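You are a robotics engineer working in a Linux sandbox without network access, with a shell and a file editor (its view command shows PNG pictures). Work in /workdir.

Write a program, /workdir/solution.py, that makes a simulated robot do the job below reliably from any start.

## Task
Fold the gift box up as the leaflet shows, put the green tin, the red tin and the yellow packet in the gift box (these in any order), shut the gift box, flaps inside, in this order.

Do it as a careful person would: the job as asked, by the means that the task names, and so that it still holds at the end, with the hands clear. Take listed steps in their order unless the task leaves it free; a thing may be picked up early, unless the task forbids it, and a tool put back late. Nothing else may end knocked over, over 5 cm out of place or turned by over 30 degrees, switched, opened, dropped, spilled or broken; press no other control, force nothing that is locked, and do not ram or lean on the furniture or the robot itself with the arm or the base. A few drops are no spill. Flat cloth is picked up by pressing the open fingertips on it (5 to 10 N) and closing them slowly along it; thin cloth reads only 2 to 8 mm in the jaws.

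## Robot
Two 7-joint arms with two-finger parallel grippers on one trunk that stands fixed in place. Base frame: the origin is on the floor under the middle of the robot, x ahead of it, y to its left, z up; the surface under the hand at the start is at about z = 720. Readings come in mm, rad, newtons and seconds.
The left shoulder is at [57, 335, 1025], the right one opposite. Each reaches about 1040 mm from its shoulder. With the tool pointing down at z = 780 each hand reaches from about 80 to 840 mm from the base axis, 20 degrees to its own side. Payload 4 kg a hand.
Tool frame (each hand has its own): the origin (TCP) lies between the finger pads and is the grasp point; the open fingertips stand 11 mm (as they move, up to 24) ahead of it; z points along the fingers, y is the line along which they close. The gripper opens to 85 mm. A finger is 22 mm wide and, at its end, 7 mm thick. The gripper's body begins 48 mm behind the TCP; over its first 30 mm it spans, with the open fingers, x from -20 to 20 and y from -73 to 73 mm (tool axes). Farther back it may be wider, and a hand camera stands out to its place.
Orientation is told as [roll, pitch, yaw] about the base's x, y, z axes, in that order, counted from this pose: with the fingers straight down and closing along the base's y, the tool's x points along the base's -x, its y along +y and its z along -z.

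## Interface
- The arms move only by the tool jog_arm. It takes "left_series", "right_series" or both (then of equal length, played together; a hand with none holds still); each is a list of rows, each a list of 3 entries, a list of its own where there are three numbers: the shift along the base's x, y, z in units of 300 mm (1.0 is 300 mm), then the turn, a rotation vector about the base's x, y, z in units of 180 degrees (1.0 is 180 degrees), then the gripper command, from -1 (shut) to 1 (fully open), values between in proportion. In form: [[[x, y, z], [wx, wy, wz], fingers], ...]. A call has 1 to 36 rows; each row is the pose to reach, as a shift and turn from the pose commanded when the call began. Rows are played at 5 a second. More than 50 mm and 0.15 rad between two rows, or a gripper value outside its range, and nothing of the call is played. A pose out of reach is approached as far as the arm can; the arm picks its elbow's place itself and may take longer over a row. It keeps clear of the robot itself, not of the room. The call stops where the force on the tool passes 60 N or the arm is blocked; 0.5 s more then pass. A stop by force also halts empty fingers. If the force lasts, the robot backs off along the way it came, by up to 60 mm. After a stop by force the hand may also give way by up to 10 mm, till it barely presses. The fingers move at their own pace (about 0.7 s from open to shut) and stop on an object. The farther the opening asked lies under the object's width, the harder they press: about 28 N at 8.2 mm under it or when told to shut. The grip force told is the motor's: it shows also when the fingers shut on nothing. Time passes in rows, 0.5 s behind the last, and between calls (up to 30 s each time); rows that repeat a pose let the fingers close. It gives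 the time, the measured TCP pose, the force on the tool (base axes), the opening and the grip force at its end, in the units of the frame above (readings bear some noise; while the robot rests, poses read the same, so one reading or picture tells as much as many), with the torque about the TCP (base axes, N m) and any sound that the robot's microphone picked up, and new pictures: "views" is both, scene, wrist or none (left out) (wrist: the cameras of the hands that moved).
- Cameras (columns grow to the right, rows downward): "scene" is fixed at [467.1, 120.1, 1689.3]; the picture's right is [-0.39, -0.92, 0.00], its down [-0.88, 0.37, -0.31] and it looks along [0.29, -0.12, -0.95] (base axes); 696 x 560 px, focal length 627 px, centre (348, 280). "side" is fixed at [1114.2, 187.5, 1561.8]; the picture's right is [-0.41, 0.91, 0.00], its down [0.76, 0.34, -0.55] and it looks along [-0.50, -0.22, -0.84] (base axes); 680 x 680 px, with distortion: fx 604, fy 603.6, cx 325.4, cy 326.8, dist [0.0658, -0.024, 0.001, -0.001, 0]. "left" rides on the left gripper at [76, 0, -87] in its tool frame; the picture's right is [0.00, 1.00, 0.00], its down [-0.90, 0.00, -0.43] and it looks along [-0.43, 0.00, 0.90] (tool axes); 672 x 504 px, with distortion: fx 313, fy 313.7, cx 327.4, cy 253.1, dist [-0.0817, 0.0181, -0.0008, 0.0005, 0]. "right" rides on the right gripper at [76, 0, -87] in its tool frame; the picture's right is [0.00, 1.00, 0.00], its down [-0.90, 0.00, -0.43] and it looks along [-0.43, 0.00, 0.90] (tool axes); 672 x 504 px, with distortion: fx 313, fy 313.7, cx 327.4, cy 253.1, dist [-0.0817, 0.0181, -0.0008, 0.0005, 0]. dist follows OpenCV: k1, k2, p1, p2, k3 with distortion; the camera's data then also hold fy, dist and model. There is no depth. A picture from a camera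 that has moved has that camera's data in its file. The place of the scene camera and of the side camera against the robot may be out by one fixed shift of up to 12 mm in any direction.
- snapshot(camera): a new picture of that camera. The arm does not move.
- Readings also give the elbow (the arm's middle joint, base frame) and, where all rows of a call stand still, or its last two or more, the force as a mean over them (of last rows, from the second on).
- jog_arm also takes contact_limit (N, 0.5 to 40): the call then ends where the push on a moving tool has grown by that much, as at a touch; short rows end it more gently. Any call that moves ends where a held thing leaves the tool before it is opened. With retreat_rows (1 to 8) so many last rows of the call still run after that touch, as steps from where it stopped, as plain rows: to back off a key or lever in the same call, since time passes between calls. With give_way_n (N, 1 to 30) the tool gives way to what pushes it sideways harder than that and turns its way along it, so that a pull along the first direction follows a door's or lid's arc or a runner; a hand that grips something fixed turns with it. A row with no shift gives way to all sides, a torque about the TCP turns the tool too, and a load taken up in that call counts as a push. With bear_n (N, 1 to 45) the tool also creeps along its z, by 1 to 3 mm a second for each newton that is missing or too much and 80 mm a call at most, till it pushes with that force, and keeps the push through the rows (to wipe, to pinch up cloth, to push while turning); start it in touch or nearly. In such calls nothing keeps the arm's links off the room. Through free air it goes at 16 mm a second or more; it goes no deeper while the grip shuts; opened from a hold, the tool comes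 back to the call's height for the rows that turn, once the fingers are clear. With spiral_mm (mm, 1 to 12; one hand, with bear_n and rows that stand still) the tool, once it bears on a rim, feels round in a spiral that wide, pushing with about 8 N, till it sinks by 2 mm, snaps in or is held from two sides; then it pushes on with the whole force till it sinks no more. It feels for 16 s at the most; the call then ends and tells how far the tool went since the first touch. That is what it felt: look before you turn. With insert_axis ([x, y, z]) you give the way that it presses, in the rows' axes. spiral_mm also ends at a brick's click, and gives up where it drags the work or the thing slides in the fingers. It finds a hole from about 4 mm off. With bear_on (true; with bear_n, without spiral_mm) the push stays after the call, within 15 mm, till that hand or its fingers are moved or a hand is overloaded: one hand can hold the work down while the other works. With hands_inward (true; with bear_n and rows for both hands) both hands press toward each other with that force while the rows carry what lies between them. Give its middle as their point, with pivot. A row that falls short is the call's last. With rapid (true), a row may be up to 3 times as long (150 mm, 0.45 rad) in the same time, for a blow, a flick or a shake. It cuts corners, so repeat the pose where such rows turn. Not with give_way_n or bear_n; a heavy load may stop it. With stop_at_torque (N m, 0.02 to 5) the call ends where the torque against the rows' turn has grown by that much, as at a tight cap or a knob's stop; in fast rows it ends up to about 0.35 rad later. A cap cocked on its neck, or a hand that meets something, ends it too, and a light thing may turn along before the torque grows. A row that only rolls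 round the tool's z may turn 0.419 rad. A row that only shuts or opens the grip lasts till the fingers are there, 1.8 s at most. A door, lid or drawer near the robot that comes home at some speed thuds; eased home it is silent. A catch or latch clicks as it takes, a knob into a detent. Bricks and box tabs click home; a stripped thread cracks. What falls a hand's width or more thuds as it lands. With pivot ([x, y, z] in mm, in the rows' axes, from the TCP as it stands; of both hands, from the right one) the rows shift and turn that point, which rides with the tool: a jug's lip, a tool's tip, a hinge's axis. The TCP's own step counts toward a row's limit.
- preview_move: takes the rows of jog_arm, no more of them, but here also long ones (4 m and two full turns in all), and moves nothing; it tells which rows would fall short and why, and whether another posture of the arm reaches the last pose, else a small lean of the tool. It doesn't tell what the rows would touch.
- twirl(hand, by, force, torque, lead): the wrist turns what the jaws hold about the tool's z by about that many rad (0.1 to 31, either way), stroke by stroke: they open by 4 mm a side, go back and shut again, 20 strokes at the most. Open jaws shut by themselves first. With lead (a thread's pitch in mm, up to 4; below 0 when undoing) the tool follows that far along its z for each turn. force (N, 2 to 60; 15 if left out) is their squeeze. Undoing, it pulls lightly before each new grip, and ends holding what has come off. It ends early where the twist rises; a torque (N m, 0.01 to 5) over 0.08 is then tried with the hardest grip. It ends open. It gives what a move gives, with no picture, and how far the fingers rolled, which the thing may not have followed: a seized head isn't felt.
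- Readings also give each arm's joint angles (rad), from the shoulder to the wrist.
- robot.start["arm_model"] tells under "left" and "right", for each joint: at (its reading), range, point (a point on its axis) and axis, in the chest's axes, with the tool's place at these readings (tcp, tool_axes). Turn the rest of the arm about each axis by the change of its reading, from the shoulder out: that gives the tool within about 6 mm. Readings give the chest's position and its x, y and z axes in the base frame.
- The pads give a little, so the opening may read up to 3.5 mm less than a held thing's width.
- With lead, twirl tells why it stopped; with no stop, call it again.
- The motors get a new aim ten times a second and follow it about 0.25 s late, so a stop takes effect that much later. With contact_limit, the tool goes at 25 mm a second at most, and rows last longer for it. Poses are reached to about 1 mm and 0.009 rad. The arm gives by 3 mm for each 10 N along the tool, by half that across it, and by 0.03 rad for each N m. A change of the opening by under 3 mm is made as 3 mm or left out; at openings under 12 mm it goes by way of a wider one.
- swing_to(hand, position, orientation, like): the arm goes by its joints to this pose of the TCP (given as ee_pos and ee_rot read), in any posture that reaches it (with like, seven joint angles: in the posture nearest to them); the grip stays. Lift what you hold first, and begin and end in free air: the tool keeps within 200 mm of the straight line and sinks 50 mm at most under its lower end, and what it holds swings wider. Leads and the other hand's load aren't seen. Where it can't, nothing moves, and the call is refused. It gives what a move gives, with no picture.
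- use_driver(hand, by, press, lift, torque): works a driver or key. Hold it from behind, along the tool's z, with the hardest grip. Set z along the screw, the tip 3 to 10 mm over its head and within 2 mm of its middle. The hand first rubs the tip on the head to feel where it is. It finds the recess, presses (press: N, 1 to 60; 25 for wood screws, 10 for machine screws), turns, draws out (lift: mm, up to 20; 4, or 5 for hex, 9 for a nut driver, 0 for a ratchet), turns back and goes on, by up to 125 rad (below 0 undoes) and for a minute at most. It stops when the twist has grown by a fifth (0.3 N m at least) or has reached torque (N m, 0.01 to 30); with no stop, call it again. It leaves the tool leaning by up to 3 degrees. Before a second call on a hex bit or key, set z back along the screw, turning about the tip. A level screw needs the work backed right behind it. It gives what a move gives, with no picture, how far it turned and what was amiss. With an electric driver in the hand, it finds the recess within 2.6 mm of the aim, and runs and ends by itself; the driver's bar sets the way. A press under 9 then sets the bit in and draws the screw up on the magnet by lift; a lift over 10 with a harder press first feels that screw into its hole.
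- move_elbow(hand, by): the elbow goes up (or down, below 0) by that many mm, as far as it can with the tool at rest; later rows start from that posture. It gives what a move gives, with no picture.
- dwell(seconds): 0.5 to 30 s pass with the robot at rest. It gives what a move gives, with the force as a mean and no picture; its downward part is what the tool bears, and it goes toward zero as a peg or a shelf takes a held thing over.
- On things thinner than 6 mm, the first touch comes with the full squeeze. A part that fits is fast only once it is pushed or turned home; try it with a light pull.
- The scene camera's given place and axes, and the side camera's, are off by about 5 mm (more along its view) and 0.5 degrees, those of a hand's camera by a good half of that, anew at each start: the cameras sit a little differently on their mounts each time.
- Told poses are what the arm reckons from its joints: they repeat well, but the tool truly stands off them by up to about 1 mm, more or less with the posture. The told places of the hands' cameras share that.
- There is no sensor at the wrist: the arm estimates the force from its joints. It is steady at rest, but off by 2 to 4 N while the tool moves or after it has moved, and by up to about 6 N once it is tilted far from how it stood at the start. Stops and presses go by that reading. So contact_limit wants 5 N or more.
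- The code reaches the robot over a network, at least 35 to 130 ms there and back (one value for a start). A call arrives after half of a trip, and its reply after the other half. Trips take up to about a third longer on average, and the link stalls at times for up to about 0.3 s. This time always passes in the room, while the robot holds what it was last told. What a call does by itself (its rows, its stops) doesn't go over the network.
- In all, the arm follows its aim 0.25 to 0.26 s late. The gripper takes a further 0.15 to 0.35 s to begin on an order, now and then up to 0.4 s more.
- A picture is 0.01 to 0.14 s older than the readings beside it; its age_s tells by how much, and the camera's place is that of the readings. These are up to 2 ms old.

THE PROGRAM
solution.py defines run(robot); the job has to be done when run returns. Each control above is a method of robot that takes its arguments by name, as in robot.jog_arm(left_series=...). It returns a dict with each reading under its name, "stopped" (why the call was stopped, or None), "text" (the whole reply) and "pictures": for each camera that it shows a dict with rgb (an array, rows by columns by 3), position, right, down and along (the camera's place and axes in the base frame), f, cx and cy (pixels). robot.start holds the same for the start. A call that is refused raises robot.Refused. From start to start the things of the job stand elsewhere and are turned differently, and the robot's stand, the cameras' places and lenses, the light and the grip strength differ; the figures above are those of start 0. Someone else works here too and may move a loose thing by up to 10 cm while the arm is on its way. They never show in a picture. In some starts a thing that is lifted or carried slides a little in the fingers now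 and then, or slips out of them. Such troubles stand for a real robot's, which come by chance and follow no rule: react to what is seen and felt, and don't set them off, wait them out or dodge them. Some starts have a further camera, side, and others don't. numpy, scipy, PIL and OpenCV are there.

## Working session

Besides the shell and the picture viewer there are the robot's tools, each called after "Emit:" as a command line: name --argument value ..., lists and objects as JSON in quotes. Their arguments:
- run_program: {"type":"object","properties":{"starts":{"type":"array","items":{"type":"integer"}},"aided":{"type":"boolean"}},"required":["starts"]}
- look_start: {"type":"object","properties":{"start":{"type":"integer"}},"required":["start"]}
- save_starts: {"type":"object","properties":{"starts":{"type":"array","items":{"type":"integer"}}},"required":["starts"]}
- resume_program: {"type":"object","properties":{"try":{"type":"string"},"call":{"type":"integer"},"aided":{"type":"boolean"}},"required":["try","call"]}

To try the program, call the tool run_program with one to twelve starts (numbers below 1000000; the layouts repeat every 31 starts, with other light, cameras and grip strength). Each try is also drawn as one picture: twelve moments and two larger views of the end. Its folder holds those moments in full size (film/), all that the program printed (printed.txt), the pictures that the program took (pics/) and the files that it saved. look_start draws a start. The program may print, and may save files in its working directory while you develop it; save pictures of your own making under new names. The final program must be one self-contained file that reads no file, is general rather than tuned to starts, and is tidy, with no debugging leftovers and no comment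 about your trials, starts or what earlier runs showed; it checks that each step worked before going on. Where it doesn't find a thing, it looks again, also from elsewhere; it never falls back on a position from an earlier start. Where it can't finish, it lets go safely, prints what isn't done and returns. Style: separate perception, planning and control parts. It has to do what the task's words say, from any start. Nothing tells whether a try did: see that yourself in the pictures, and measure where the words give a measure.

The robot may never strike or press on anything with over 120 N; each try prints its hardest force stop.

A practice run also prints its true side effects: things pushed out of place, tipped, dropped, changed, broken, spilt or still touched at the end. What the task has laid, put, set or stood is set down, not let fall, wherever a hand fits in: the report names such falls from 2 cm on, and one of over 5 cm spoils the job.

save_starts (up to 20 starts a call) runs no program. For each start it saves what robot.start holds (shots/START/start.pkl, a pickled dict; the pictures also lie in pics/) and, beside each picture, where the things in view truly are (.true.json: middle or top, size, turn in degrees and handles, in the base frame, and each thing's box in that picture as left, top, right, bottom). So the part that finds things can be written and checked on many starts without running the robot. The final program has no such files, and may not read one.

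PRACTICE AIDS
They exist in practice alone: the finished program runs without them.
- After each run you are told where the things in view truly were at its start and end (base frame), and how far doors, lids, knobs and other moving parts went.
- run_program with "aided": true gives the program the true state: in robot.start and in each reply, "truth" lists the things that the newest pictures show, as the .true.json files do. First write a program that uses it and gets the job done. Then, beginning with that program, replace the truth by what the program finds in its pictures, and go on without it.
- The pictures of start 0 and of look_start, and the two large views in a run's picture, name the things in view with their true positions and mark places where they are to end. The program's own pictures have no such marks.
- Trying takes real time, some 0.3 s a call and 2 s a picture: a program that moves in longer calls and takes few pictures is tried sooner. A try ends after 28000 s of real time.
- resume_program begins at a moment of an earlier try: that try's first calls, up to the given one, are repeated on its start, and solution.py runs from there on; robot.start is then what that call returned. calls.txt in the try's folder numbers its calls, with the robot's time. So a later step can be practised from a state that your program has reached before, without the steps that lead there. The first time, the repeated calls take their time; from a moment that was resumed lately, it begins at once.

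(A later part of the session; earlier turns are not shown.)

```bash
cd /workdir; ls; wc -l core.py solution.py dev/*.py
```

```text
__pycache__
core.py
dev
pics
runs
shots
solution.py
start0
  959 core.py
   30 solution.py
   68 dev/clear.py
   21 dev/geo.py
   34 dev/harness.py
  137 dev/lib.py
   14 dev/sheet.py
   30 dev/shut_test.py
   25 dev/t1.py
   21 dev/t2.py
   21 dev/t3.py
   34 dev/t4.py
   15 dev/t5.py
   15 dev/t6.py
 1424 total
```

```bash
cd /workdir; sed -n 1,520p core.py
```

```text
"""Fold a mailer box from its flat blank, fill it and shut it."""
import re
from itertools import product

import cv2
import numpy as np
from scipy.spatial.distance import cdist
from scipy.spatial.transform import Rotation

# ----------------------------------------------------------------------------
# Geometry (mm, degrees)
# ----------------------------------------------------------------------------
X, Y, UP = np.eye(3)
TABLE = 720.0
HALF = 1.5                              # half the card's thickness
TOOL_DOWN = np.diag([-1.0, 1.0, -1.0])
HANDS = ("left", "right")


class Trouble(Exception):
    """A step that did not work."""


def vec(*values):
    return np.array(values, float)


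def unit(v):
    return v / np.linalg.norm(v)


def sind(a):
    return np.sin(np.radians(a))


def cosd(a):
    return np.cos(np.radians(a))


def ramp(x, x0, x1):
    return float(np.clip((x - x0) / (x1 - x0), 0.0, 1.0))


def turn(axis, degrees):
    x, y, z = axis
    k = np.array([[0, -z, y], [z, 0, -x], [-y, x, 0]])
    return np.eye(3) + sind(degrees) * k + (1 - cosd(degrees)) * k @ k


def rotvec(matrix):
    return Rotation.from_matrix(matrix).as_rotvec()


def wrap(degrees):
    return (degrees + 180.0) % 360.0 - 180.0


class Panel:
    """A stiff piece of the blank, drawn flat: u across, v from the front wall to the lid."""

    def __init__(self, parent, hinge, out, outline):
        self.parent = parent
        self.hinge = vec(*hinge, 0)
        self.out = vec(*out, 0)
        self.outline = np.array([(u, v, 0) for u, v in outline], float)
        self.length = float(((self.outline - self.hinge) @ self.out).max())

    def mirrored(self, parent, su=1, sv=1):
        flip = vec(su, sv)
        return Panel(parent, self.hinge[:2] * flip, self.out[:2] * flip, self.outline[:, :2] * flip)


def both_sides(half):
    return half + [(-u, v) for u, v in reversed(half)]


def make_panels():
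    p = {
        "base": Panel(None, (0, 0), (0, 1), both_sides([(86.5, -76.5), (86.5, 76.5)])),
        "near side": Panel("base", (86.5, 0), (1, 0), [(86.5, -73.1), (139.8, -73.1), (139.8, 73.1), (86.5, 73.1)]),
        "near back ear": Panel("near side", (114, 73.1), (0, 1),
                               [(89.8, 73.1), (138, 73.1), (138, 112), (128, 132), (89.8, 132)]),
        "front": Panel("base", (0, -76.5), (0, -1), both_sides([(88, -76.5), (88, -129.7)])),
        "top": Panel("front", (0, -129.7), (0, -1), both_sides([(85, -129.7), (85, -136.3)])),
        "inner": Panel("top", (0, -136.3), (0, -1), both_sides(
            [(85, -136.3), (82.5, -186), (68, -186), (65, -189.2), (35, -189.2), (32, -186)])),
        "back": Panel("base", (0, 76.5), (0, 1), both_sides([(86.5, 76.5), (86.5, 129.5)])),
        "lid": Panel("back", (0, 129.5), (0, 1), both_sides([(82, 129.5), (82, 272.6)])),
        "flap": Panel("lid", (0, 272.6), (0, 1), both_sides([(78, 272.6), (66, 317)])),
        "near wing": Panel("lid", (82, 216), (1, 0),
                           [(82, 134.5), (100, 142), (112, 156), (126, 184), (126, 249), (82, 266)]),
    }
    p["near front ear"] = p["near back ear"].mirrored("near side", sv=-1)
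    for name in [n for n in p if n.startswith("near")]:
        p[name.replace("near", "far")] = p[name].mirrored(p[name].parent.replace("near", "far"), su=-1)
    return p


PANELS = make_panels()
TAB = 3.2                               # how far the inner wall's tabs stand out


class Box:
    """The box's place on the table and the angle of every crease."""

    def __init__(self, x, y, yaw, angles=None):
        self.x, self.y, self.yaw = float(x), float(y), float(yaw)
        self.angles = dict.fromkeys(PANELS, 0.0)
        self.angles.update(angles or {})

    def folded(self, angles):
        return Box(self.x, self.y, self.yaw, {**self.angles, **angles})

    def shifted(self, shift):
        return Box(self.x + shift[0], self.y + shift[1], self.yaw, self.angles)

    def frame(self, name):
        """Rotation and offset that take a panel's flat drawing to the base frame."""
        panel = PANELS[name]
        if panel.parent is None:
            return turn(UP, self.yaw), vec(self.x, self.y, TABLE + HALF)
        rot, off = self.frame(panel.parent)
        fold = turn(np.cross(panel.out, UP), self.angles[name])
        return rot @ fold, off + rot @ (panel.hinge - fold @ panel.hinge)

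    def point(self, name, u, v, height=0.0):
        rot, off = self.frame(name)
        return rot @ vec(u, v, height) + off

    def crease(self, name):
        """Middle of a panel's crease, the way from it to the free edge, and the inner face's normal."""
        rot, off = self.frame(name)
        return rot @ PANELS[name].hinge + off, rot @ PANELS[name].out, rot[:, 2]

    def way(self, u, v):
        return turn(UP, self.yaw) @ vec(u, v, 0)


# ----------------------------------------------------------------------------
# Planning: the gripper and the arms
# ----------------------------------------------------------------------------
TRAVEL = TABLE + 190
PAD = 11.0                              # half a finger's width
WRIST = 310.0                           # from the TCP back to the wrist's centre
UPPER_ARM, FOREARM = 421.0, 314.0
REACH = 705.0                           # from the shoulder to the wrist, with some bend left in the elbow
SHOULDER = {"left": vec(57, 335, 1025), "right": vec(57, -335, 1025)}


def other(hand):
    return HANDS[hand == "left"]


def tip_ahead(width):
    """How far the fingertips stand ahead of the TCP."""
    return -32.85 + np.sqrt(3266 - (width / 2 - 5.8) ** 2)


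def tool(camera_side, pitch=0.0):
    """Fingers down with the camera toward camera_side; pitch leans the hand that way."""
    side = unit(camera_side * vec(1, 1, 0))
    upright = np.column_stack([side, np.cross(-UP, side), -UP])
    return turn(np.cross(UP, side), pitch) @ upright


def pose(tip, rot, width, local=(0.0, 0.0)):
    """The hand's pose with a point of the fingertips' plane at tip."""
    return tip - rot @ vec(*local, tip_ahead(width)), rot, width


def raised(hand_pose, height):
    return hand_pose[0] + height * UP, *hand_pose[1:]


def stretch(hand, hand_pose):
    position, rot, _ = hand_pose
    return np.linalg.norm(position - WRIST * rot[:, 2] - SHOULDER[hand])


def above(hand, hand_pose):
    """The pose at travelling height over this one, drawn toward the shoulder if it is out of reach."""
    position, rot, width = hand_pose
    position = vec(*position[:2], TRAVEL)
    while stretch(hand, (position, rot, width)) > REACH:
        position = position + 5 * unit((SHOULDER[hand] - position) * vec(1, 1, 0))
    return position, rot, width


def leaned(hand, tips, rot, width):
    """rot, leaned toward the shoulder just enough to bring all tips within reach."""
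    axis = unit(np.cross(UP, SHOULDER[hand] - np.mean(tips, axis=0)))
    for lean in range(0, 46, 2):
        result = turn(axis, lean) @ rot
        if max(stretch(hand, pose(tip, result, width)) for tip in tips) < REACH:
            break
    return result


class Arm:
    """Kinematics of one arm, to choose its posture."""

    ELBOW_OUT = -0.7

    def __init__(self, start, hand):
        model, chest = start["arm_model"][hand], vec(*start["chest position"])
        self.zero = np.array(model["at"])
        self.limits = np.array(model["range"])
        self.points = np.array(model["point"]) + chest
        self.axes = np.array([unit(vec(*a)) for a in model["axis"]])
        self.tcp = vec(*model["tcp"]) + chest
        self.rot = Rotation.from_matrix(np.array(model["tool_axes"]).T).as_matrix()

    def forward(self, joints):
        rot, off, points, axes = np.eye(3), np.zeros(3), [], []
        for point, axis, angle in zip(self.points, self.axes, joints - self.zero):
            points.append(rot @ point + off)
            axes.append(rot @ axis)
            step = turn(axis, np.degrees(angle))
            off, rot = off + rot @ (point - step @ point), rot @ step
        return rot @ self.tcp + off, rot @ self.rot, np.array(points), np.array(axes)

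    def strain(self, joints):
        """Each joint's reading from -1 to 1 over its range."""
        return (joints - self.limits.mean(axis=1)) / np.ptp(self.limits, axis=1) * 2

    def solve(self, position, rot, joints, easing=34):
        """Joint angles for a pose, and how far they miss it. The first steps also ease the posture."""
        for step in range(easing + 14):
            tcp, now, points, axes = self.forward(joints)
            error = np.r_[(position - tcp) / 300, rotvec(rot @ now.T)]
            if step > easing and np.linalg.norm(error) < 1e-3:
                break
            jacobian = np.vstack([np.cross(axes, tcp - points).T / 300, axes.T])
            inverse = jacobian.T @ np.linalg.inv(jacobian @ jacobian.T + 1e-3 * np.eye(6))
            move = inverse @ error
            if step < easing:
                ease = -0.5 * self.strain(joints) ** 21
                ease[2] += 0.5 * (self.ELBOW_OUT - joints[2])
                move += (np.eye(7) - inverse @ jacobian) @ ease
            move *= min(1.0, 0.3 / max(abs(move).max(), 1e-9))
            joints = np.clip(joints + move, self.limits[:, 0] + 0.02, self.limits[:, 1] - 0.02)
        return joints, 300 * np.linalg.norm(error)

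    def posture(self, position, rot):
        """Elbow-up joint angles for a pose, with the most room left in the wrist's roll."""
        options = [self.solve(position, rot, vec(-0.1, 0.7, -0.6, 1.4, 0.3, 1.2, roll)) for roll in (-2, 0, 2)]
        return min(options, key=lambda o: o[1] + abs(self.strain(o[0])[6]) + abs(o[0][2] - self.ELBOW_OUT))[0]


def balls(hand, hand_pose):
    """Centres and radii of balls that stand for a hand and its forearm; the first four are the fingers."""
    position, rot, width = hand_pose
    tip, gap = tip_ahead(width), width / 2
    paired = [(0, gap + 3, tip - 11, 12), (0, gap + 6, tip - 28, 13), (0, gap + 12, tip - 45, 18),
              (0, 42 + gap / 4, -62, 23), (78, 24, -100, 26)]
    local = np.array([(x, s * y, z, r) for x, y, z, r in paired for s in (1, -1)]
                     + [(0, 0, -75, 34), (-8, 0, -120, 50)] + [(0, 0, -z, 47) for z in (170, 215, 260, WRIST)])
    centres = local[:, :3] @ rot.T + position
    wrist, shoulder = centres[-1], SHOULDER[hand]
    span = min(np.linalg.norm(wrist - shoulder), UPPER_ARM + FOREARM - 1)
    ahead = unit(wrist - shoulder)
    run = (span ** 2 + UPPER_ARM ** 2 - FOREARM ** 2) / (2 * span)
    bend = turn(ahead, -33 * np.sign(shoulder[1])) @ unit(UP - ahead[2] * ahead)
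    elbow = shoulder + run * ahead + np.sqrt(UPPER_ARM ** 2 - run ** 2) * bend
    return np.vstack([centres, np.linspace(wrist, elbow, 7)[1:]]), np.r_[local[:, 3], [47] * 6]


def clearance(first, second):
    return (cdist(first[0], second[0]) - first[1][:, None] - second[1]).min()


def joined(sets):
    return np.vstack([s[0] for s in sets]), np.concatenate([s[1] for s in sets])


def card_balls(box):
    """Points of the panels that stand up from the table."""
    points = []
    for name, panel in PANELS.items():
        rot, off = box.frame(name)
        rim = np.linspace(panel.outline, np.roll(panel.outline, 1, axis=0), 12).reshape(-1, 3)
        points += [(rim.mean(axis=0) + k * (rim - rim.mean(axis=0))) @ rot.T + off for k in (0.5, 1)]
    points = np.vstack(points + [vec(0, 0, 3000)])
    points = points[points[:, 2] > TABLE + 6]
    return points, np.full(len(points), HALF)


def room_for(hand, touch, worker, card):
    """How well a holding hand keeps clear of the working hand, the raised card and the table."""
    centres, radii = body = balls(hand, touch)
    table = (centres[6:, 2] - radii[6:]).min() - TABLE
    return min(clearance(body, worker), 2 * clearance(body, card) + 15, 2 * table)


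def holding_pose(hand, arm, spot, worker, card):
    """The best way to press on spot with shut fingers, as (room, pose)."""
    options = []
    for lean, toward, camera in product((10, 20, 30, 38, 45), range(0, 360, 20), range(0, 360, 30)):
        rot = turn(turn(UP, toward) @ Y, lean) @ tool(turn(UP, camera) @ X)
        touch = pose(spot + (PAD * abs(rot[2, 0]) + 7 * abs(rot[2, 1])) * UP, rot, 0)
        if stretch(hand, touch) < REACH - 5:
            room = room_for(hand, touch, worker, card)
            options.append((min(room, 50) + 0.05 * room - 0.3 * lean, room, touch))
    for _, room, touch in sorted(options, key=lambda o: -o[0])[:40]:
        if abs(arm.strain(arm.posture(*touch[:2]))).max() < 0.9:
            return room, touch
    return -np.inf, None


def pushing_tip(origin, out, inward, length, rot, overlap):
    """Where the fingertips' middle is while they bear on a panel's outer face or on its edge."""
    side, ahead = rot[:, 0], rot[:, 2]
    if side @ out > 0:
        return origin + length * out - HALF * inward + PAD * side + overlap * ahead
    return origin + (length - overlap + 4 * (side @ out)) * out - (HALF + PAD * abs(side @ inward)) * inward


class Raising:
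    """Poses that raise a panel's free edge from the table and bend the panel over its crease.

    An edge lifted by friction alone soon slips off. So one finger lifts it a little, then the
    other one, kept low, takes it over from below.
    """

    WIDTH = 40.0
    PRELOAD = 7.0

    def __init__(self, box, name, angle, offset=0.0, pitch=20.0):
        self.box, self.name, self.angle, self.pitch = box, name, angle, pitch
        origin, self.out, _ = box.folded({name: 0}).crease(name)
        self.along = np.cross(UP, self.out)
        self.origin = origin + offset * self.along
        self.length = PANELS[name].length

    def at_edge(self, inward, height, yaw=8.0, roll=0.0):
        rot = turn(UP, -yaw) @ turn(self.out, -roll) @ tool(self.out)
        side = self.WIDTH / 2 + 3
        corner = self.origin + (self.length - inward) * self.out - side * self.along
        return pose(vec(*corner[:2], TABLE + height), rot, self.WIDTH, (-PAD, side))

    def entry(self):
        return self.at_edge(-8, 8)

    def hand_over(self, inward):
        return ([self.at_edge(inward, -0.7)] + [self.at_edge(inward, roll, 8, roll) for roll in (2, 4, 6, 8, 10)]
                + [self.at_edge(inward, 10, yaw, 10) for yaw in (6, 4, 2, 0)])

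    def first(self):
        return np.degrees(np.arcsin(9.0 / self.length))

    def overlap(self, angle):
        return 4.5 + 9.5 * ramp(angle, self.first(), 70)

    def shape(self, angle):
        return self.box.folded({self.name: angle})

    def at(self, angle):
        part = ramp(angle, self.first(), self.first() + 30)
        rot = tool(self.out, self.pitch * part)
        way, normal = cosd(angle) * self.out + sind(angle) * UP, cosd(angle) * UP - sind(angle) * self.out
        length = self.length - self.PRELOAD * (1 - ramp(angle + self.pitch, 35, 65))
        tip = pushing_tip(self.origin, way, normal, length, rot, self.overlap(angle))
        return pose(tip, turn(self.out, -10 * (1 - part)) @ rot, self.WIDTH)

    def arc(self, start, end, step=5):
        return [self.at(a) for a in np.linspace(start, end, int(abs(end - start) / step) + 2)]

    def bend(self):
        return self.arc(self.first() + 4, self.angle)

    def release(self):
        back = self.arc(self.angle, self.angle / 2 - 2, 10)
        return back + [(back[-1][0] + 6 * self.out + 40 * UP, *back[-1][1:])]

    def outline(self):
        """The poses that bound the room which the hand needs."""
        return [self.entry(), self.at(90), self.at(self.angle), self.at(self.angle / 2)]

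    def shapes(self):
        return [self.shape(a) for a in (90, self.angle)]


class Curling(Raising):
    """Raising for the inner wall. It is pushed near its foot, so that the top strip turns with it."""

    def __init__(self, box, pitch):
        super().__init__(box, "top", 125, 0.0, pitch)
        self.length += PANELS["inner"].length - TAB

    def overlap(self, angle):
        return super().overlap(angle) + 6 * ramp(angle, 70, 110)


class Lifting:
    """Poses that pinch the standing inner wall and lift the front wall with it."""

    def __init__(self, box, camera, lean):
        self.box = box
        self.side = camera * box.way(1, 0)
        self.lean = camera * lean

    def shape(self, front, upright):
        """The box with the inner wall at the angle upright to the table."""
        inner = self.box.angles["inner"]
        return self.box.folded({"front": front, "top": upright - front - inner})

    def at(self, front, upright, width, depth=25.0):
        origin, way, _ = self.shape(front, upright).crease("inner")
        rot = np.column_stack([self.side, np.cross(-way, self.side), -way])
        return pose(origin + depth * way, turn(rot[:, 1], -self.lean) @ rot, width)

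    def start(self):
        return self.box.angles["front"], sum(self.box.angles[n] for n in ("front", "top", "inner"))

    def entry(self):
        return self.at(*self.start(), 50, 75)

    def bend(self):
        return ([self.at(*self.start(), width) for width in (50, 35, 20, 8, 0, 0, 0, 0)]
                + [self.at(*angles, 0) for angles in np.linspace(self.start(), (55, 112), 12)])

    def release(self):
        return [self.at(35, 108, width) for width in (0, 30, 60, 60, 60)] + [raised(self.at(35, 108, 60), 60)]

    def outline(self):
        return [self.entry(), self.at(*self.start(), 50), self.at(55, 112, 0), self.release()[-1]]

    def shapes(self):
        return [self.shape(55, 112)]


class Tucking:
    """Poses that swing an ear into the box, then squeeze it toward its side wall.

    The first stroke pushes low with a flat pad, or else the side wall gives before the ear does.
    """

    def __init__(self, box, name, camera, angle=150.0):
        self.name, self.angle = name, angle
        self.found = box.crease(name)[0] + 50 * box.crease(name)[1]
        self.box = box.folded({PANELS[name].parent: 90, name: 0})
        origin, self.out, self.inward = self.box.crease(name)
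        self.origin = vec(*origin[:2], TABLE)
        self.rot = tool(camera * self.out)

    def place(self, out, inward, height, width):
        return pose(self.origin + out * self.out + inward * self.inward + height * UP, self.rot, width)

    def swung(self, angle, width=22.0):
        """The outer finger's pad on the ear."""
        return self.place(44 * cosd(angle) + HALF * sind(angle) + PAD,
                          44 * sind(angle) - HALF * cosd(angle) + width / 2, 12, width)

    def squeezed(self, angle, slack):
        """The inner finger on the ear, and the outer one slack off the side wall."""
        gap = HALF + PAD * abs(sind(angle)) + 6.5 * abs(cosd(angle))
        pad = 43 * sind(angle) - gap * cosd(angle) - 6.5
        width = float(np.clip(pad + HALF + slack, 15, 80))
        return self.place(43 * cosd(angle) + gap * sind(angle), pad - width / 2, 25, width)

    def entry(self):
        return self.place(56, min((self.found - self.origin) @ self.inward, 0), 12, 50)

    def bend(self):
        return ([self.swung(0, 35)] + [self.swung(a) for a in range(0, 81, 8)]
                + [self.place(75, 50, 20, 30), self.place(75, -12, 25, 35)]
                + [self.squeezed(a, np.interp(a, (115, 145), (35, 0))) for a in np.arange(20, self.angle + 1, 10)])

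    def release(self):
        back = [self.squeezed(a, np.interp(a, (70, 100), (15, 0))) for a in np.arange(self.angle, 59, -10)]
        return back + [raised(back[-1], 45)]

    def outline(self):
        return [self.entry(), self.swung(80), self.place(75, 50, 20, 30), self.squeezed(90, 35),
                self.squeezed(120, 30), self.squeezed(self.angle, 0), self.release()[-1]]

    def shapes(self):
        return [self.box.folded({self.name: a}) for a in (45, 90, 135)]


class Rolling:
    """Poses that scoop the front wall up with one finger, then pinch the inner wall down against it.

    The tabs drag over the floor to their slots. That takes the whole grip, so the inner finger goes
    down past the wall's free edge and pushes on the edge itself.
    """

    ALONG = -12.0
    DOUBLED = 9.6
    PALM_LEAN = 52.0

    def __init__(self, box, lean):
        self.box, self.lean = box, lean
        self.side = box.way(-1, 0)

    def shape(self, front, roll):
        inner = min(roll, 80 + roll / 18)
        return self.box.folded({"front": front, "top": roll - inner, "inner": inner})

    def between(self, outer, inner, lean=0.0):
        """The pose with one fingertip at each of two points."""
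        ahead = np.cross(unit(inner - outer), self.box.way(1, 0))
        rot = np.column_stack([self.side, np.cross(ahead, self.side), ahead])
        return pose((inner + outer) / 2, turn(rot[:, 1], lean) @ rot, np.linalg.norm(inner - outer))

    def on_front(self, front, height=33.0):
        return self.shape(front, 0).point("front", self.ALONG, -76.5 - height, -HALF)

    def scoop(self, outer, width=84.0):
        return self.between(outer, outer + width * (cosd(56) * self.box.way(0, 1) + sind(56) * UP))

    def pinch(self, roll):
        """The inner finger stays near the free edge, where it has the most leverage."""
        inner = self.shape(90, roll).point("inner", self.ALONG, -136.3 - np.interp(roll, (70, 85), (33, 41)), -HALF)
        outer = self.on_front(90, min(33, inner[2] - TABLE - HALF))
        return raised(self.between(outer, inner, self.lean * ramp(roll, 90, 130)), -5 * ramp(roll, 80, 110))

    def astride(self, height, width, lean=None):
        """The outer finger flat on the front wall, and the fingers' lowest corners at a height over the box's floor."""
        lean = self.lean if lean is None else lean
```

```bash
cd /workdir; sed -n 520,960p core.py
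```

```text
        lean = self.lean if lean is None else lean
        outer = self.on_front(90, HALF + height + PAD * sind(lean))
        return *self.between(outer, outer + self.box.way(0, max(width, self.DOUBLED)), lean)[:2], width

    def pressed(self, height, width=0.0):
        """The hand lies so far over that its palm bears on the wall's top."""
        return self.astride(height, width, self.PALM_LEAN)

    def low(self):
        return self.scoop(self.box.point("base", self.ALONG, -76.5 - 58, 12))

    def entry(self):
        position, rot, width = self.low()
        return position - 35 * rot[:, 2], rot, width

    def bend(self):
        return ([self.low()] + [self.scoop(self.on_front(front)) for front in range(30, 91, 10)]
                + [self.scoop(self.on_front(90), width) for width in (75, 65, 58, 58)]
                + [self.pinch(roll) for roll in range(70, 126, 5)]
                + [self.astride(height, 46) for height in (15, 10, 5, 0, -2)]
                + [self.astride(-1, width) for width in (41, 36, 31, 26, 21, 15, 0, 0, 0, 0)])

    def lean_over(self):
        return [self.astride(0, 0, lean) for lean in np.linspace(self.lean, self.PALM_LEAN, 12)]

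    def release(self):
        return [self.pressed(8, 11)] + [self.pressed(14, 30)] * 3 + [self.pressed(75, 30)]

    def outline(self):
        return [self.entry(), self.scoop(self.on_front(90)), self.pinch(125), self.astride(0, 46), self.pressed(5)]

    def shapes(self):
        return [self.shape(90, roll) for roll in (75, 135)]


def on_face(box, name, depth, rot, width):
    """The pose in which the fingertips bear on a panel's outer face, so far from its crease."""
    origin, way, normal = box.crease(name)
    return pose(origin + depth * way - (HALF + PAD * abs(rot[:, 0] @ normal)) * normal, rot, width)


class Erecting:
    """Poses that lift the lid by its overhanging flap till the back wall stands."""

    def __init__(self, box):
        self.box = box
        self.out = box.way(0, 1)
        self.rot = tool(self.out, 35)

    def shape(self, back):
        give = ramp(back, 0, 12)
        return self.box.folded({"back": back, "lid": 9 * give, "flap": self.box.angles["flap"] + 8 * give})

    def at(self, back, gap=0.0):
        position, rot, width = on_face(self.shape(back), "flap", 18, self.rot, 40)
        return position + gap * self.out, rot, width

    def entry(self):
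        return self.at(0, 35)

    def bend(self):
        return [self.at(0, 5), self.at(0, -2)] + [self.at(back) for back in (2, 4, 7, 10, *range(15, 91, 5))]

    def release(self):
        return [self.at(back) for back in range(85, 34, -10)] + [self.at(35, 60)]

    def outline(self):
        return [self.entry(), self.at(45), self.at(90), self.at(35, 60)]

    def shapes(self):
        return [self.shape(back) for back in (45, 90)]


class Shutting:
    """Poses that shut the lid. The right hand brings it over, and backs the box while the left one tucks the flap in."""

    FLAP = 27.0                         # how far from its crease the flap is pushed

    def __init__(self, box, swing):
        self.box, self.swing = box, swing
        self.front = tool(box.way(0, -1), 25)

    def shape(self, lid, flap=None):
        return self.box.folded({"back": 90, "lid": lid, "flap": flap or self.box.angles["flap"]})

    def behind(self, upper, lower):
        """The right hand with one fingertip at each of two points."""
        side = self.box.way(-1, 0)
        ahead = np.cross(unit(lower - upper), self.box.way(1, 0))
        rot = np.column_stack([side, np.cross(ahead, side), ahead])
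        rot = turn(rot[:, 1], self.swing) @ rot
        return pose((upper + lower) / 2, rot, np.linalg.norm(upper - lower))

    def under(self, back, depth, width, gap=0.0):
        """The upper finger alone on the lid, which is still in line with the back wall."""
        upper = self.box.folded({"back": back, "lid": 0}).point("lid", 0, 129.5 + depth, -HALF - 7) + gap * self.box.way(0, 1)
        return self.behind(upper, upper + width * (sind(25) * self.box.way(0, 1) - cosd(25) * UP))

    def astride(self, lid):
        """One finger on the lid and one behind the back wall."""
        shape = self.shape(lid)
        upper = shape.point("lid", 0, 129.5 + 48, -HALF)
        lower = shape.point("back", 0, 76.5 + 35, -HALF - 14 * (1 - ramp(lid, 5, 40)))
        return self.behind(upper, lower)

    def on_wall(self):
        """The left hand's fingertips on the front wall's top."""
        return pose(self.box.point("base", 0, -71, 58), self.front, 0, (-PAD, 0))

    def on_flap(self, lid, flap, gap=0.0):
        position, rot, width = on_face(self.shape(lid, flap), "flap", self.FLAP, self.front, 0)
        return position - gap * rot[:, 2], rot, width

    def on_lid(self, lid, gap=0.0):
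        return raised(on_face(self.shape(lid), "lid", 118, self.front, 0), gap)


def within_reach(hand, arm, poses):
    """Whether one posture of the arm serves for all the poses."""
    if max(stretch(hand, p) for p in poses) > REACH + 10:
        return False
    joints = arm.posture(*poses[0][:2])
    for position, rot, _ in poses:
        joints, miss = arm.solve(position, rot, joints, 0)
        if miss > 1 or abs(arm.strain(joints)).max() > 0.96:
            return False
    return True


def share_work(arms, plans, spots, held=None):
    """Picks the plan, the hand for it and the other hand's hold that leave the most room.

    held is a hold that is already taken, as (hand, pose). It is kept if it leaves room enough.
    """
    best = (8.0, None)
    for (rank, plan), hand in product(enumerate(plans), HANDS):
        work = plan.outline()
        work = [above(hand, work[0]), *work, above(hand, work[-1])]
        if not all(within_reach(hand, arms[hand], path) for path in (work, work[:2] + plan.bend())):
            continue
        worker, card = joined([balls(hand, p) for p in work]), joined([card_balls(box) for box in plan.shapes()])
        if held and held[0] != hand and room_for(*held, worker, card) > 30:
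            print('kept', rank, hand)
            return rank, hand, held[1]
        for order, spot in enumerate(spots):
            if best[0] >= 47 - 2 * rank - 3 * order:
                break
            room, touch = holding_pose(other(hand), arms[other(hand)], spot, worker, card)
            score = min(room, 50) - 2 * rank - 3 * order
            if score > best[0]:
                best = (score, (rank, hand, touch))
    if best[1] is None:
        raise Trouble("no way to hold the box while folding it")
    print('share', round(best[0]), best[1][:2], np.round(best[1][2][0]), 'lean', np.degrees(np.arccos(-best[1][2][1][2, 2])).round())
    return best[1]


# ----------------------------------------------------------------------------
# Control
# ----------------------------------------------------------------------------
class Hands:
    """Moves the two hands through poses given as (position, rotation, opening)."""

    PARKED = {"left": vec(380, 360, 980), "right": vec(380, -560, 980)}

    def __init__(self, robot):
        self.robot = robot
        self.reading = robot.start
        self.arms = {hand: Arm(robot.start, hand) for hand in HANDS}
        self.aim = {hand: (*self.measured(hand), round(self.opening(hand))) for hand in HANDS}
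        self.clicks = 0

    def measured(self, hand):
        rot = Rotation.from_euler("xyz", self.reading[hand + "_ee_rot"]).as_matrix() @ TOOL_DOWN
        return vec(*self.reading[hand + "_ee_pos"]), rot

    def force(self, hand):
        return vec(*self.reading[hand + "_contact_force"])

    def opening(self, hand):
        return self.reading[hand + "_width"]

    def note(self, reading):
        self.reading = reading
        self.clicks += reading["text"].count("click")

    def rows(self, hand, poses, step, spin):
        position, rot, _ = self.aim[hand]
        rows = []
        for goal, goal_rot, width in poses:
            twist = rotvec(goal_rot @ rot.T)
            count = int(np.ceil(max(np.linalg.norm(goal - position) / step, np.linalg.norm(twist) / spin, 1) - 1e-6))
            for part in np.arange(1, count + 1) / count:
                rows.append((position + part * (goal - position),
                             Rotation.from_rotvec(part * twist).as_matrix() @ rot, width))
            position, rot = goal, goal_rot
        return rows

    def play(self, rows, **options):
        """One call. Returns how many rows were played, and what ended the call early, if anything."""
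        series = {}
        for hand, part in rows.items():
            position, rot, _ = self.aim[hand]
            series[hand + "_series"] = [[((p - position) / 300).tolist(), (rotvec(r @ rot.T) / np.pi).tolist(),
                                         float(np.clip(w / 42.5 - 1, -1, 1))] for p, r, w in part]
        self.note(self.robot.jog_arm(**series, **options))
        reason = self.reading["stopped"] or next((line for line in self.reading["text"].splitlines()
                                                  if "short by" in line), None)
        last = re.search(r"row (\d+)", reason or "")
        played = int(last.group(1)) if last else len(part)
        self.aim.update({hand: part[played - 1] for hand, part in rows.items()})
        if reason:
            for hand in HANDS if self.reading["stopped"] else rows:
                self.aim[hand] = (*self.measured(hand), self.aim[hand][2])
        return played, reason

    def move(self, paths, step=40.0, spin=0.13, may_stop=False, **options):
        """Plays one path a hand. Returns whether they were played to their end.

        Card that slips between the fingers, or a pose that is missed by little, does not end the paths.
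        """
        setbacks, still = 0, {hand: self.aim[hand] for hand in HANDS if hand not in paths}
        while True:
            rows = {hand: self.rows(hand, poses, step, spin) for hand, poses in paths.items()}
            total = max(map(len, rows.values()))
            size = min(total, 36, int(3.0 / spin))
            played, reason = self.play({hand: (r + r[-1:] * total)[:size] for hand, r in rows.items()}, **options)
            if reason:
                setbacks += 1
                short = re.search(r"short by ([\d.]+) mm and ([\d.]+) rad", reason)
                slight = "left the tool" in reason or short and float(short[1]) < 4 and float(short[2]) < 0.15
                if may_stop and not short:
                    return False
                if not slight or setbacks > 12:
                    raise Trouble(reason)
                for hand, aim in still.items():
                    if self.aim[hand] is not aim:
                        self.play({hand: self.rows(hand, [aim], 10, spin)})
            if played >= total:
                return True
            paths = {hand: r[played:] or r[-1:] for hand, r in rows.items()}

    def shifted(self, hand, shift, width=None):
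        position, rot, now = self.aim[hand]
        return position + shift, rot, now if width is None else width

    def grip(self, hand, width):
        self.move({hand: [self.shifted(hand, 0, width)] * 4})

    def press(self, hand, goal, newtons, rest):
        """Goes down to a pose that lies in the work, then corrects it till the hand pushes straight down that hard."""
        self.move({hand: [goal]}, step=6)
        for _ in range(3):
            missing = newtons * UP - (self.force(hand) - rest)
            if np.linalg.norm(missing) < 5:
                break
            position = self.measured(hand)[0]
            give = position - self.aim[hand][0] + np.clip(0.6 * missing, -10, 10)
            give *= min(1.0, 29 / np.linalg.norm(give))
            self.move({hand: [(position - give, *goal[1:])]}, step=6)

    def wait(self, seconds):
        self.note(self.robot.dwell(seconds=seconds))

    def rise(self, hand):
        if self.aim[hand][0][2] < TRAVEL - 1:
            self.move({hand: [above(hand, self.aim[hand])]})

    def swing(self, hand, position, rot):
        """Goes through free air to a pose, into a posture that suits it."""
        arm = self.arms[hand]
        joints = arm.posture(position, rot)
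        if abs(joints - vec(*self.reading[hand + "_joint angles"])).max() < 0.5:
            self.move({hand: [(position, rot, self.aim[hand][2])]})
            return
        orientation = Rotation.from_matrix(rot @ TOOL_DOWN).as_euler("xyz")
        try:
            self.note(self.robot.swing_to(hand=hand, position=position.tolist(),
                                          orientation=orientation.tolist(), like=joints.tolist()))
        except self.robot.Refused as refusal:
            raise Trouble(str(refusal))
        if self.reading["stopped"]:
            self.aim[hand] = (*self.measured(hand), self.aim[hand][2])
            raise Trouble(self.reading["stopped"])
        self.aim[hand] = (position, rot, self.aim[hand][2])

    def hover(self, hand, goal):
        """Rises, travels and stops above a pose."""
        position, rot, width = above(hand, goal)
        self.rise(hand)
        self.swing(hand, position, rot)
        self.aim[hand] = (position, rot, width)

    def park(self, hand):
        self.rise(hand)
        self.move({hand: [(self.PARKED[hand], *self.aim[hand][1:])]})


class Folder:
    """The hand movements that fold the box."""

    def __init__(self, hands, look):
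        self.hands = hands
        self.look = look
        self.held = None

    def hold(self, hand, touch):
        """Presses the card straight down with shut fingers."""
        self.hands.hover(hand, touch)
        self.held = (hand, touch)
        self.hands.move({hand: [raised(touch, 70), raised(touch, 8)]})
        self.hands.press(hand, raised(touch, -15), 34, self.hands.force(hand))

    def let_go(self):
        if not self.held:
            return
        hand, self.held = self.held[0], None
        now = (*self.hands.measured(hand), self.hands.aim[hand][2])
        self.hands.move({hand: [raised(now, 2), raised(now, 12), raised(now, 70)]})
        self.hands.rise(hand)

    def pick_edge(self, hand, plan):
        """Brings a finger to bear on a flat edge. Returns the poses that take it up."""
        hands = self.hands
        hands.move({hand: [plan.at_edge(-8, -0.7)]}, step=4)
        rest = hands.force(hand)
        hands.move({hand: [plan.at_edge(7, -0.7)]}, step=4)
        push = (hands.force(hand) - rest) @ plan.out
        print('push', push.round(1))
        inward = 7 + np.clip(0.5 * (12 - push), -2, 6)
        shift = (plan.PRELOAD - inward) * plan.out
        return plan.hand_over(inward) + [(p + shift, *rest) for p, *rest in plan.bend()]

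    def take_places(self, plans, spots, keep=False):
        """One hand holds the box at one of the spots, the other goes to begin one of the plans. Returns the latter two."""
        hands = self.hands
        box = self.look()
        rank, hand, touch = share_work(hands.arms, plans(box), [box.point(*spot, HALF) for spot in spots],
                                       self.held if keep else None)
        if not self.held or touch is not self.held[1]:
            self.let_go()
            hands.park(hand)
            self.hold(other(hand), touch)
        hands.hover(hand, plans(box)[rank].entry())
        plan = plans(self.look())[rank]
        hands.move({hand: [raised(plan.entry(), 70)] * 3 + [plan.entry()]})
        return hand, plan

    def fold(self, plans, spots, seconds=12, keep=False):
        """Bends a crease, keeps it bent for some seconds so that it sets, and lets it spring back."""
        hands = self.hands
        hand, plan = self.take_places(plans, spots, keep)
        path = self.pick_edge(hand, plan) if isinstance(plan, Raising) else plan.bend()
        if self.verbose:
            for k in range(0, len(path), self.verbose):
                hands.move({hand: path[k:k + self.verbose]}, spin=0.08)
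                self.report(k)
        else:
            hands.move({hand: path}, spin=0.08)
        hands.wait(seconds)
        self.report('bent')
        hands.move({hand: plan.release()})
        hands.rise(hand)

    verbose = 0

    def fold_side(self, name):
        sign = 1 if name.startswith("near") else -1
        self.fold(lambda box: [Raising(box, name, 156, offset, pitch) for pitch in (20, 5, -5) for offset in (0, -40, 40)],
                  [("base", -15 * sign, v) for v in (0, -40, 40)])

    def fold_ear(self, name):
        u = -30 if name.startswith("near") else 30
        spots = [("base", u, 0), ("base", u, -40)] if "back" in name else [("base", u, 30), ("base", u, -10), ("base", 1.6 * u, -40)]
        self.fold(lambda box: [Tucking(box, name, camera) for camera in (1, -1)], spots, 10, True)

    def curl_front(self):
        self.fold(lambda box: [Curling(box, pitch) for pitch in (20, 30)], [("base", 0, 35)], 8)

    def lift_front(self):
        self.fold(lambda box: [Lifting(box, camera, lean) for lean in (0, 15, 30) for camera in (1, -1)], [("base", 0, 35)], 5, True)

    def roll_front(self):
        """Rolls the inner wall over and presses its tabs home. Returns whether both clicked."""
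        hands = self.hands
        hand, plan = self.take_places(lambda box: [Rolling(box, lean) for lean in (0, 15, 30)], [("base", 0, 35)], True)
        clicks, rest = hands.clicks, hands.force(hand)
        path = plan.bend()
        for a, b in ((0, -15), (-15, -10), (-10, -6), (-6, None)):
            hands.move({hand: path[a:b]}, spin=0.08)
            self.report(b)
        for height in (5, 10):
            if hands.opening(hand) > 12:
                hands.move({hand: [plan.astride(height, 0)] * 3})
                self.report('drawn more')
        hands.move({hand: plan.lean_over()}, spin=0.08)
        self.report('leaned')
        hands.press(hand, plan.pressed(-12), 32, rest)
        self.report('pressed')
        hands.move({hand: plan.release()})
        hands.rise(hand)
        return hands.clicks >= clicks + 2

    def fold_wing(self, name):
        u = -25 if name.startswith("near") else 25
        self.fold(lambda box: [Raising(box, name, 168, 0, pitch) for pitch in (20, 5, -5)],
                  [("lid", u, 205), ("lid", 1.8 * u, 190), ("lid", 1.8 * u, 160)])

    def fold_flap(self):
        self.fold(lambda box: [Raising(box, "flap", 100, 0, pitch) for pitch in (20, 5, -5)],
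                  [("lid", 0, 170), ("lid", 0, 150)])

    def erect_back(self):
        self.fold(lambda box: [Erecting(box)], [("base", 0, 0), ("base", 0, -20)], 6)

    def slide(self, hand, name, goal, camera):
        """Pinches a standing wall and slides the box to goal."""
        hands = self.hands

        def pinch(box, width):
            origin, up, normal = box.crease(name)
            side = np.cross(normal, up) * np.sign(np.cross(normal, up) @ camera)
            return pose(origin + 26 * up, np.column_stack([side, np.cross(-up, side), -up]), width)

        self.let_go()
        hands.park(other(hand))
        hands.hover(hand, pinch(self.look(), 50))
        box = self.look()
        hands.move({hand: [raised(pinch(box, 50), 60), pinch(box, 50)]})
        hands.move({hand: [pinch(box, w) for w in (35, 20, 8, 0, 0, 0, 0)]})
        self.report('pinched')
        swing = wrap(goal.yaw - box.yaw)
        stages = [Box(box.x + k * (goal.x - box.x), box.y + (k if goal.y > box.y else min(1, 2 * k)) * (goal.y - box.y),
                      box.yaw + k * swing, box.angles) for k in np.linspace(0, 1, 11)]
        hands.move({hand: [pinch(stage, 0) for stage in stages]}, step=20)
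        hands.move({hand: [pinch(stages[-1], w) for w in (0, 20, 30, 30, 30)] + [raised(pinch(stages[-1], 30), 60)]})
        hands.rise(hand)

    def report(self, tag):
        pass
```

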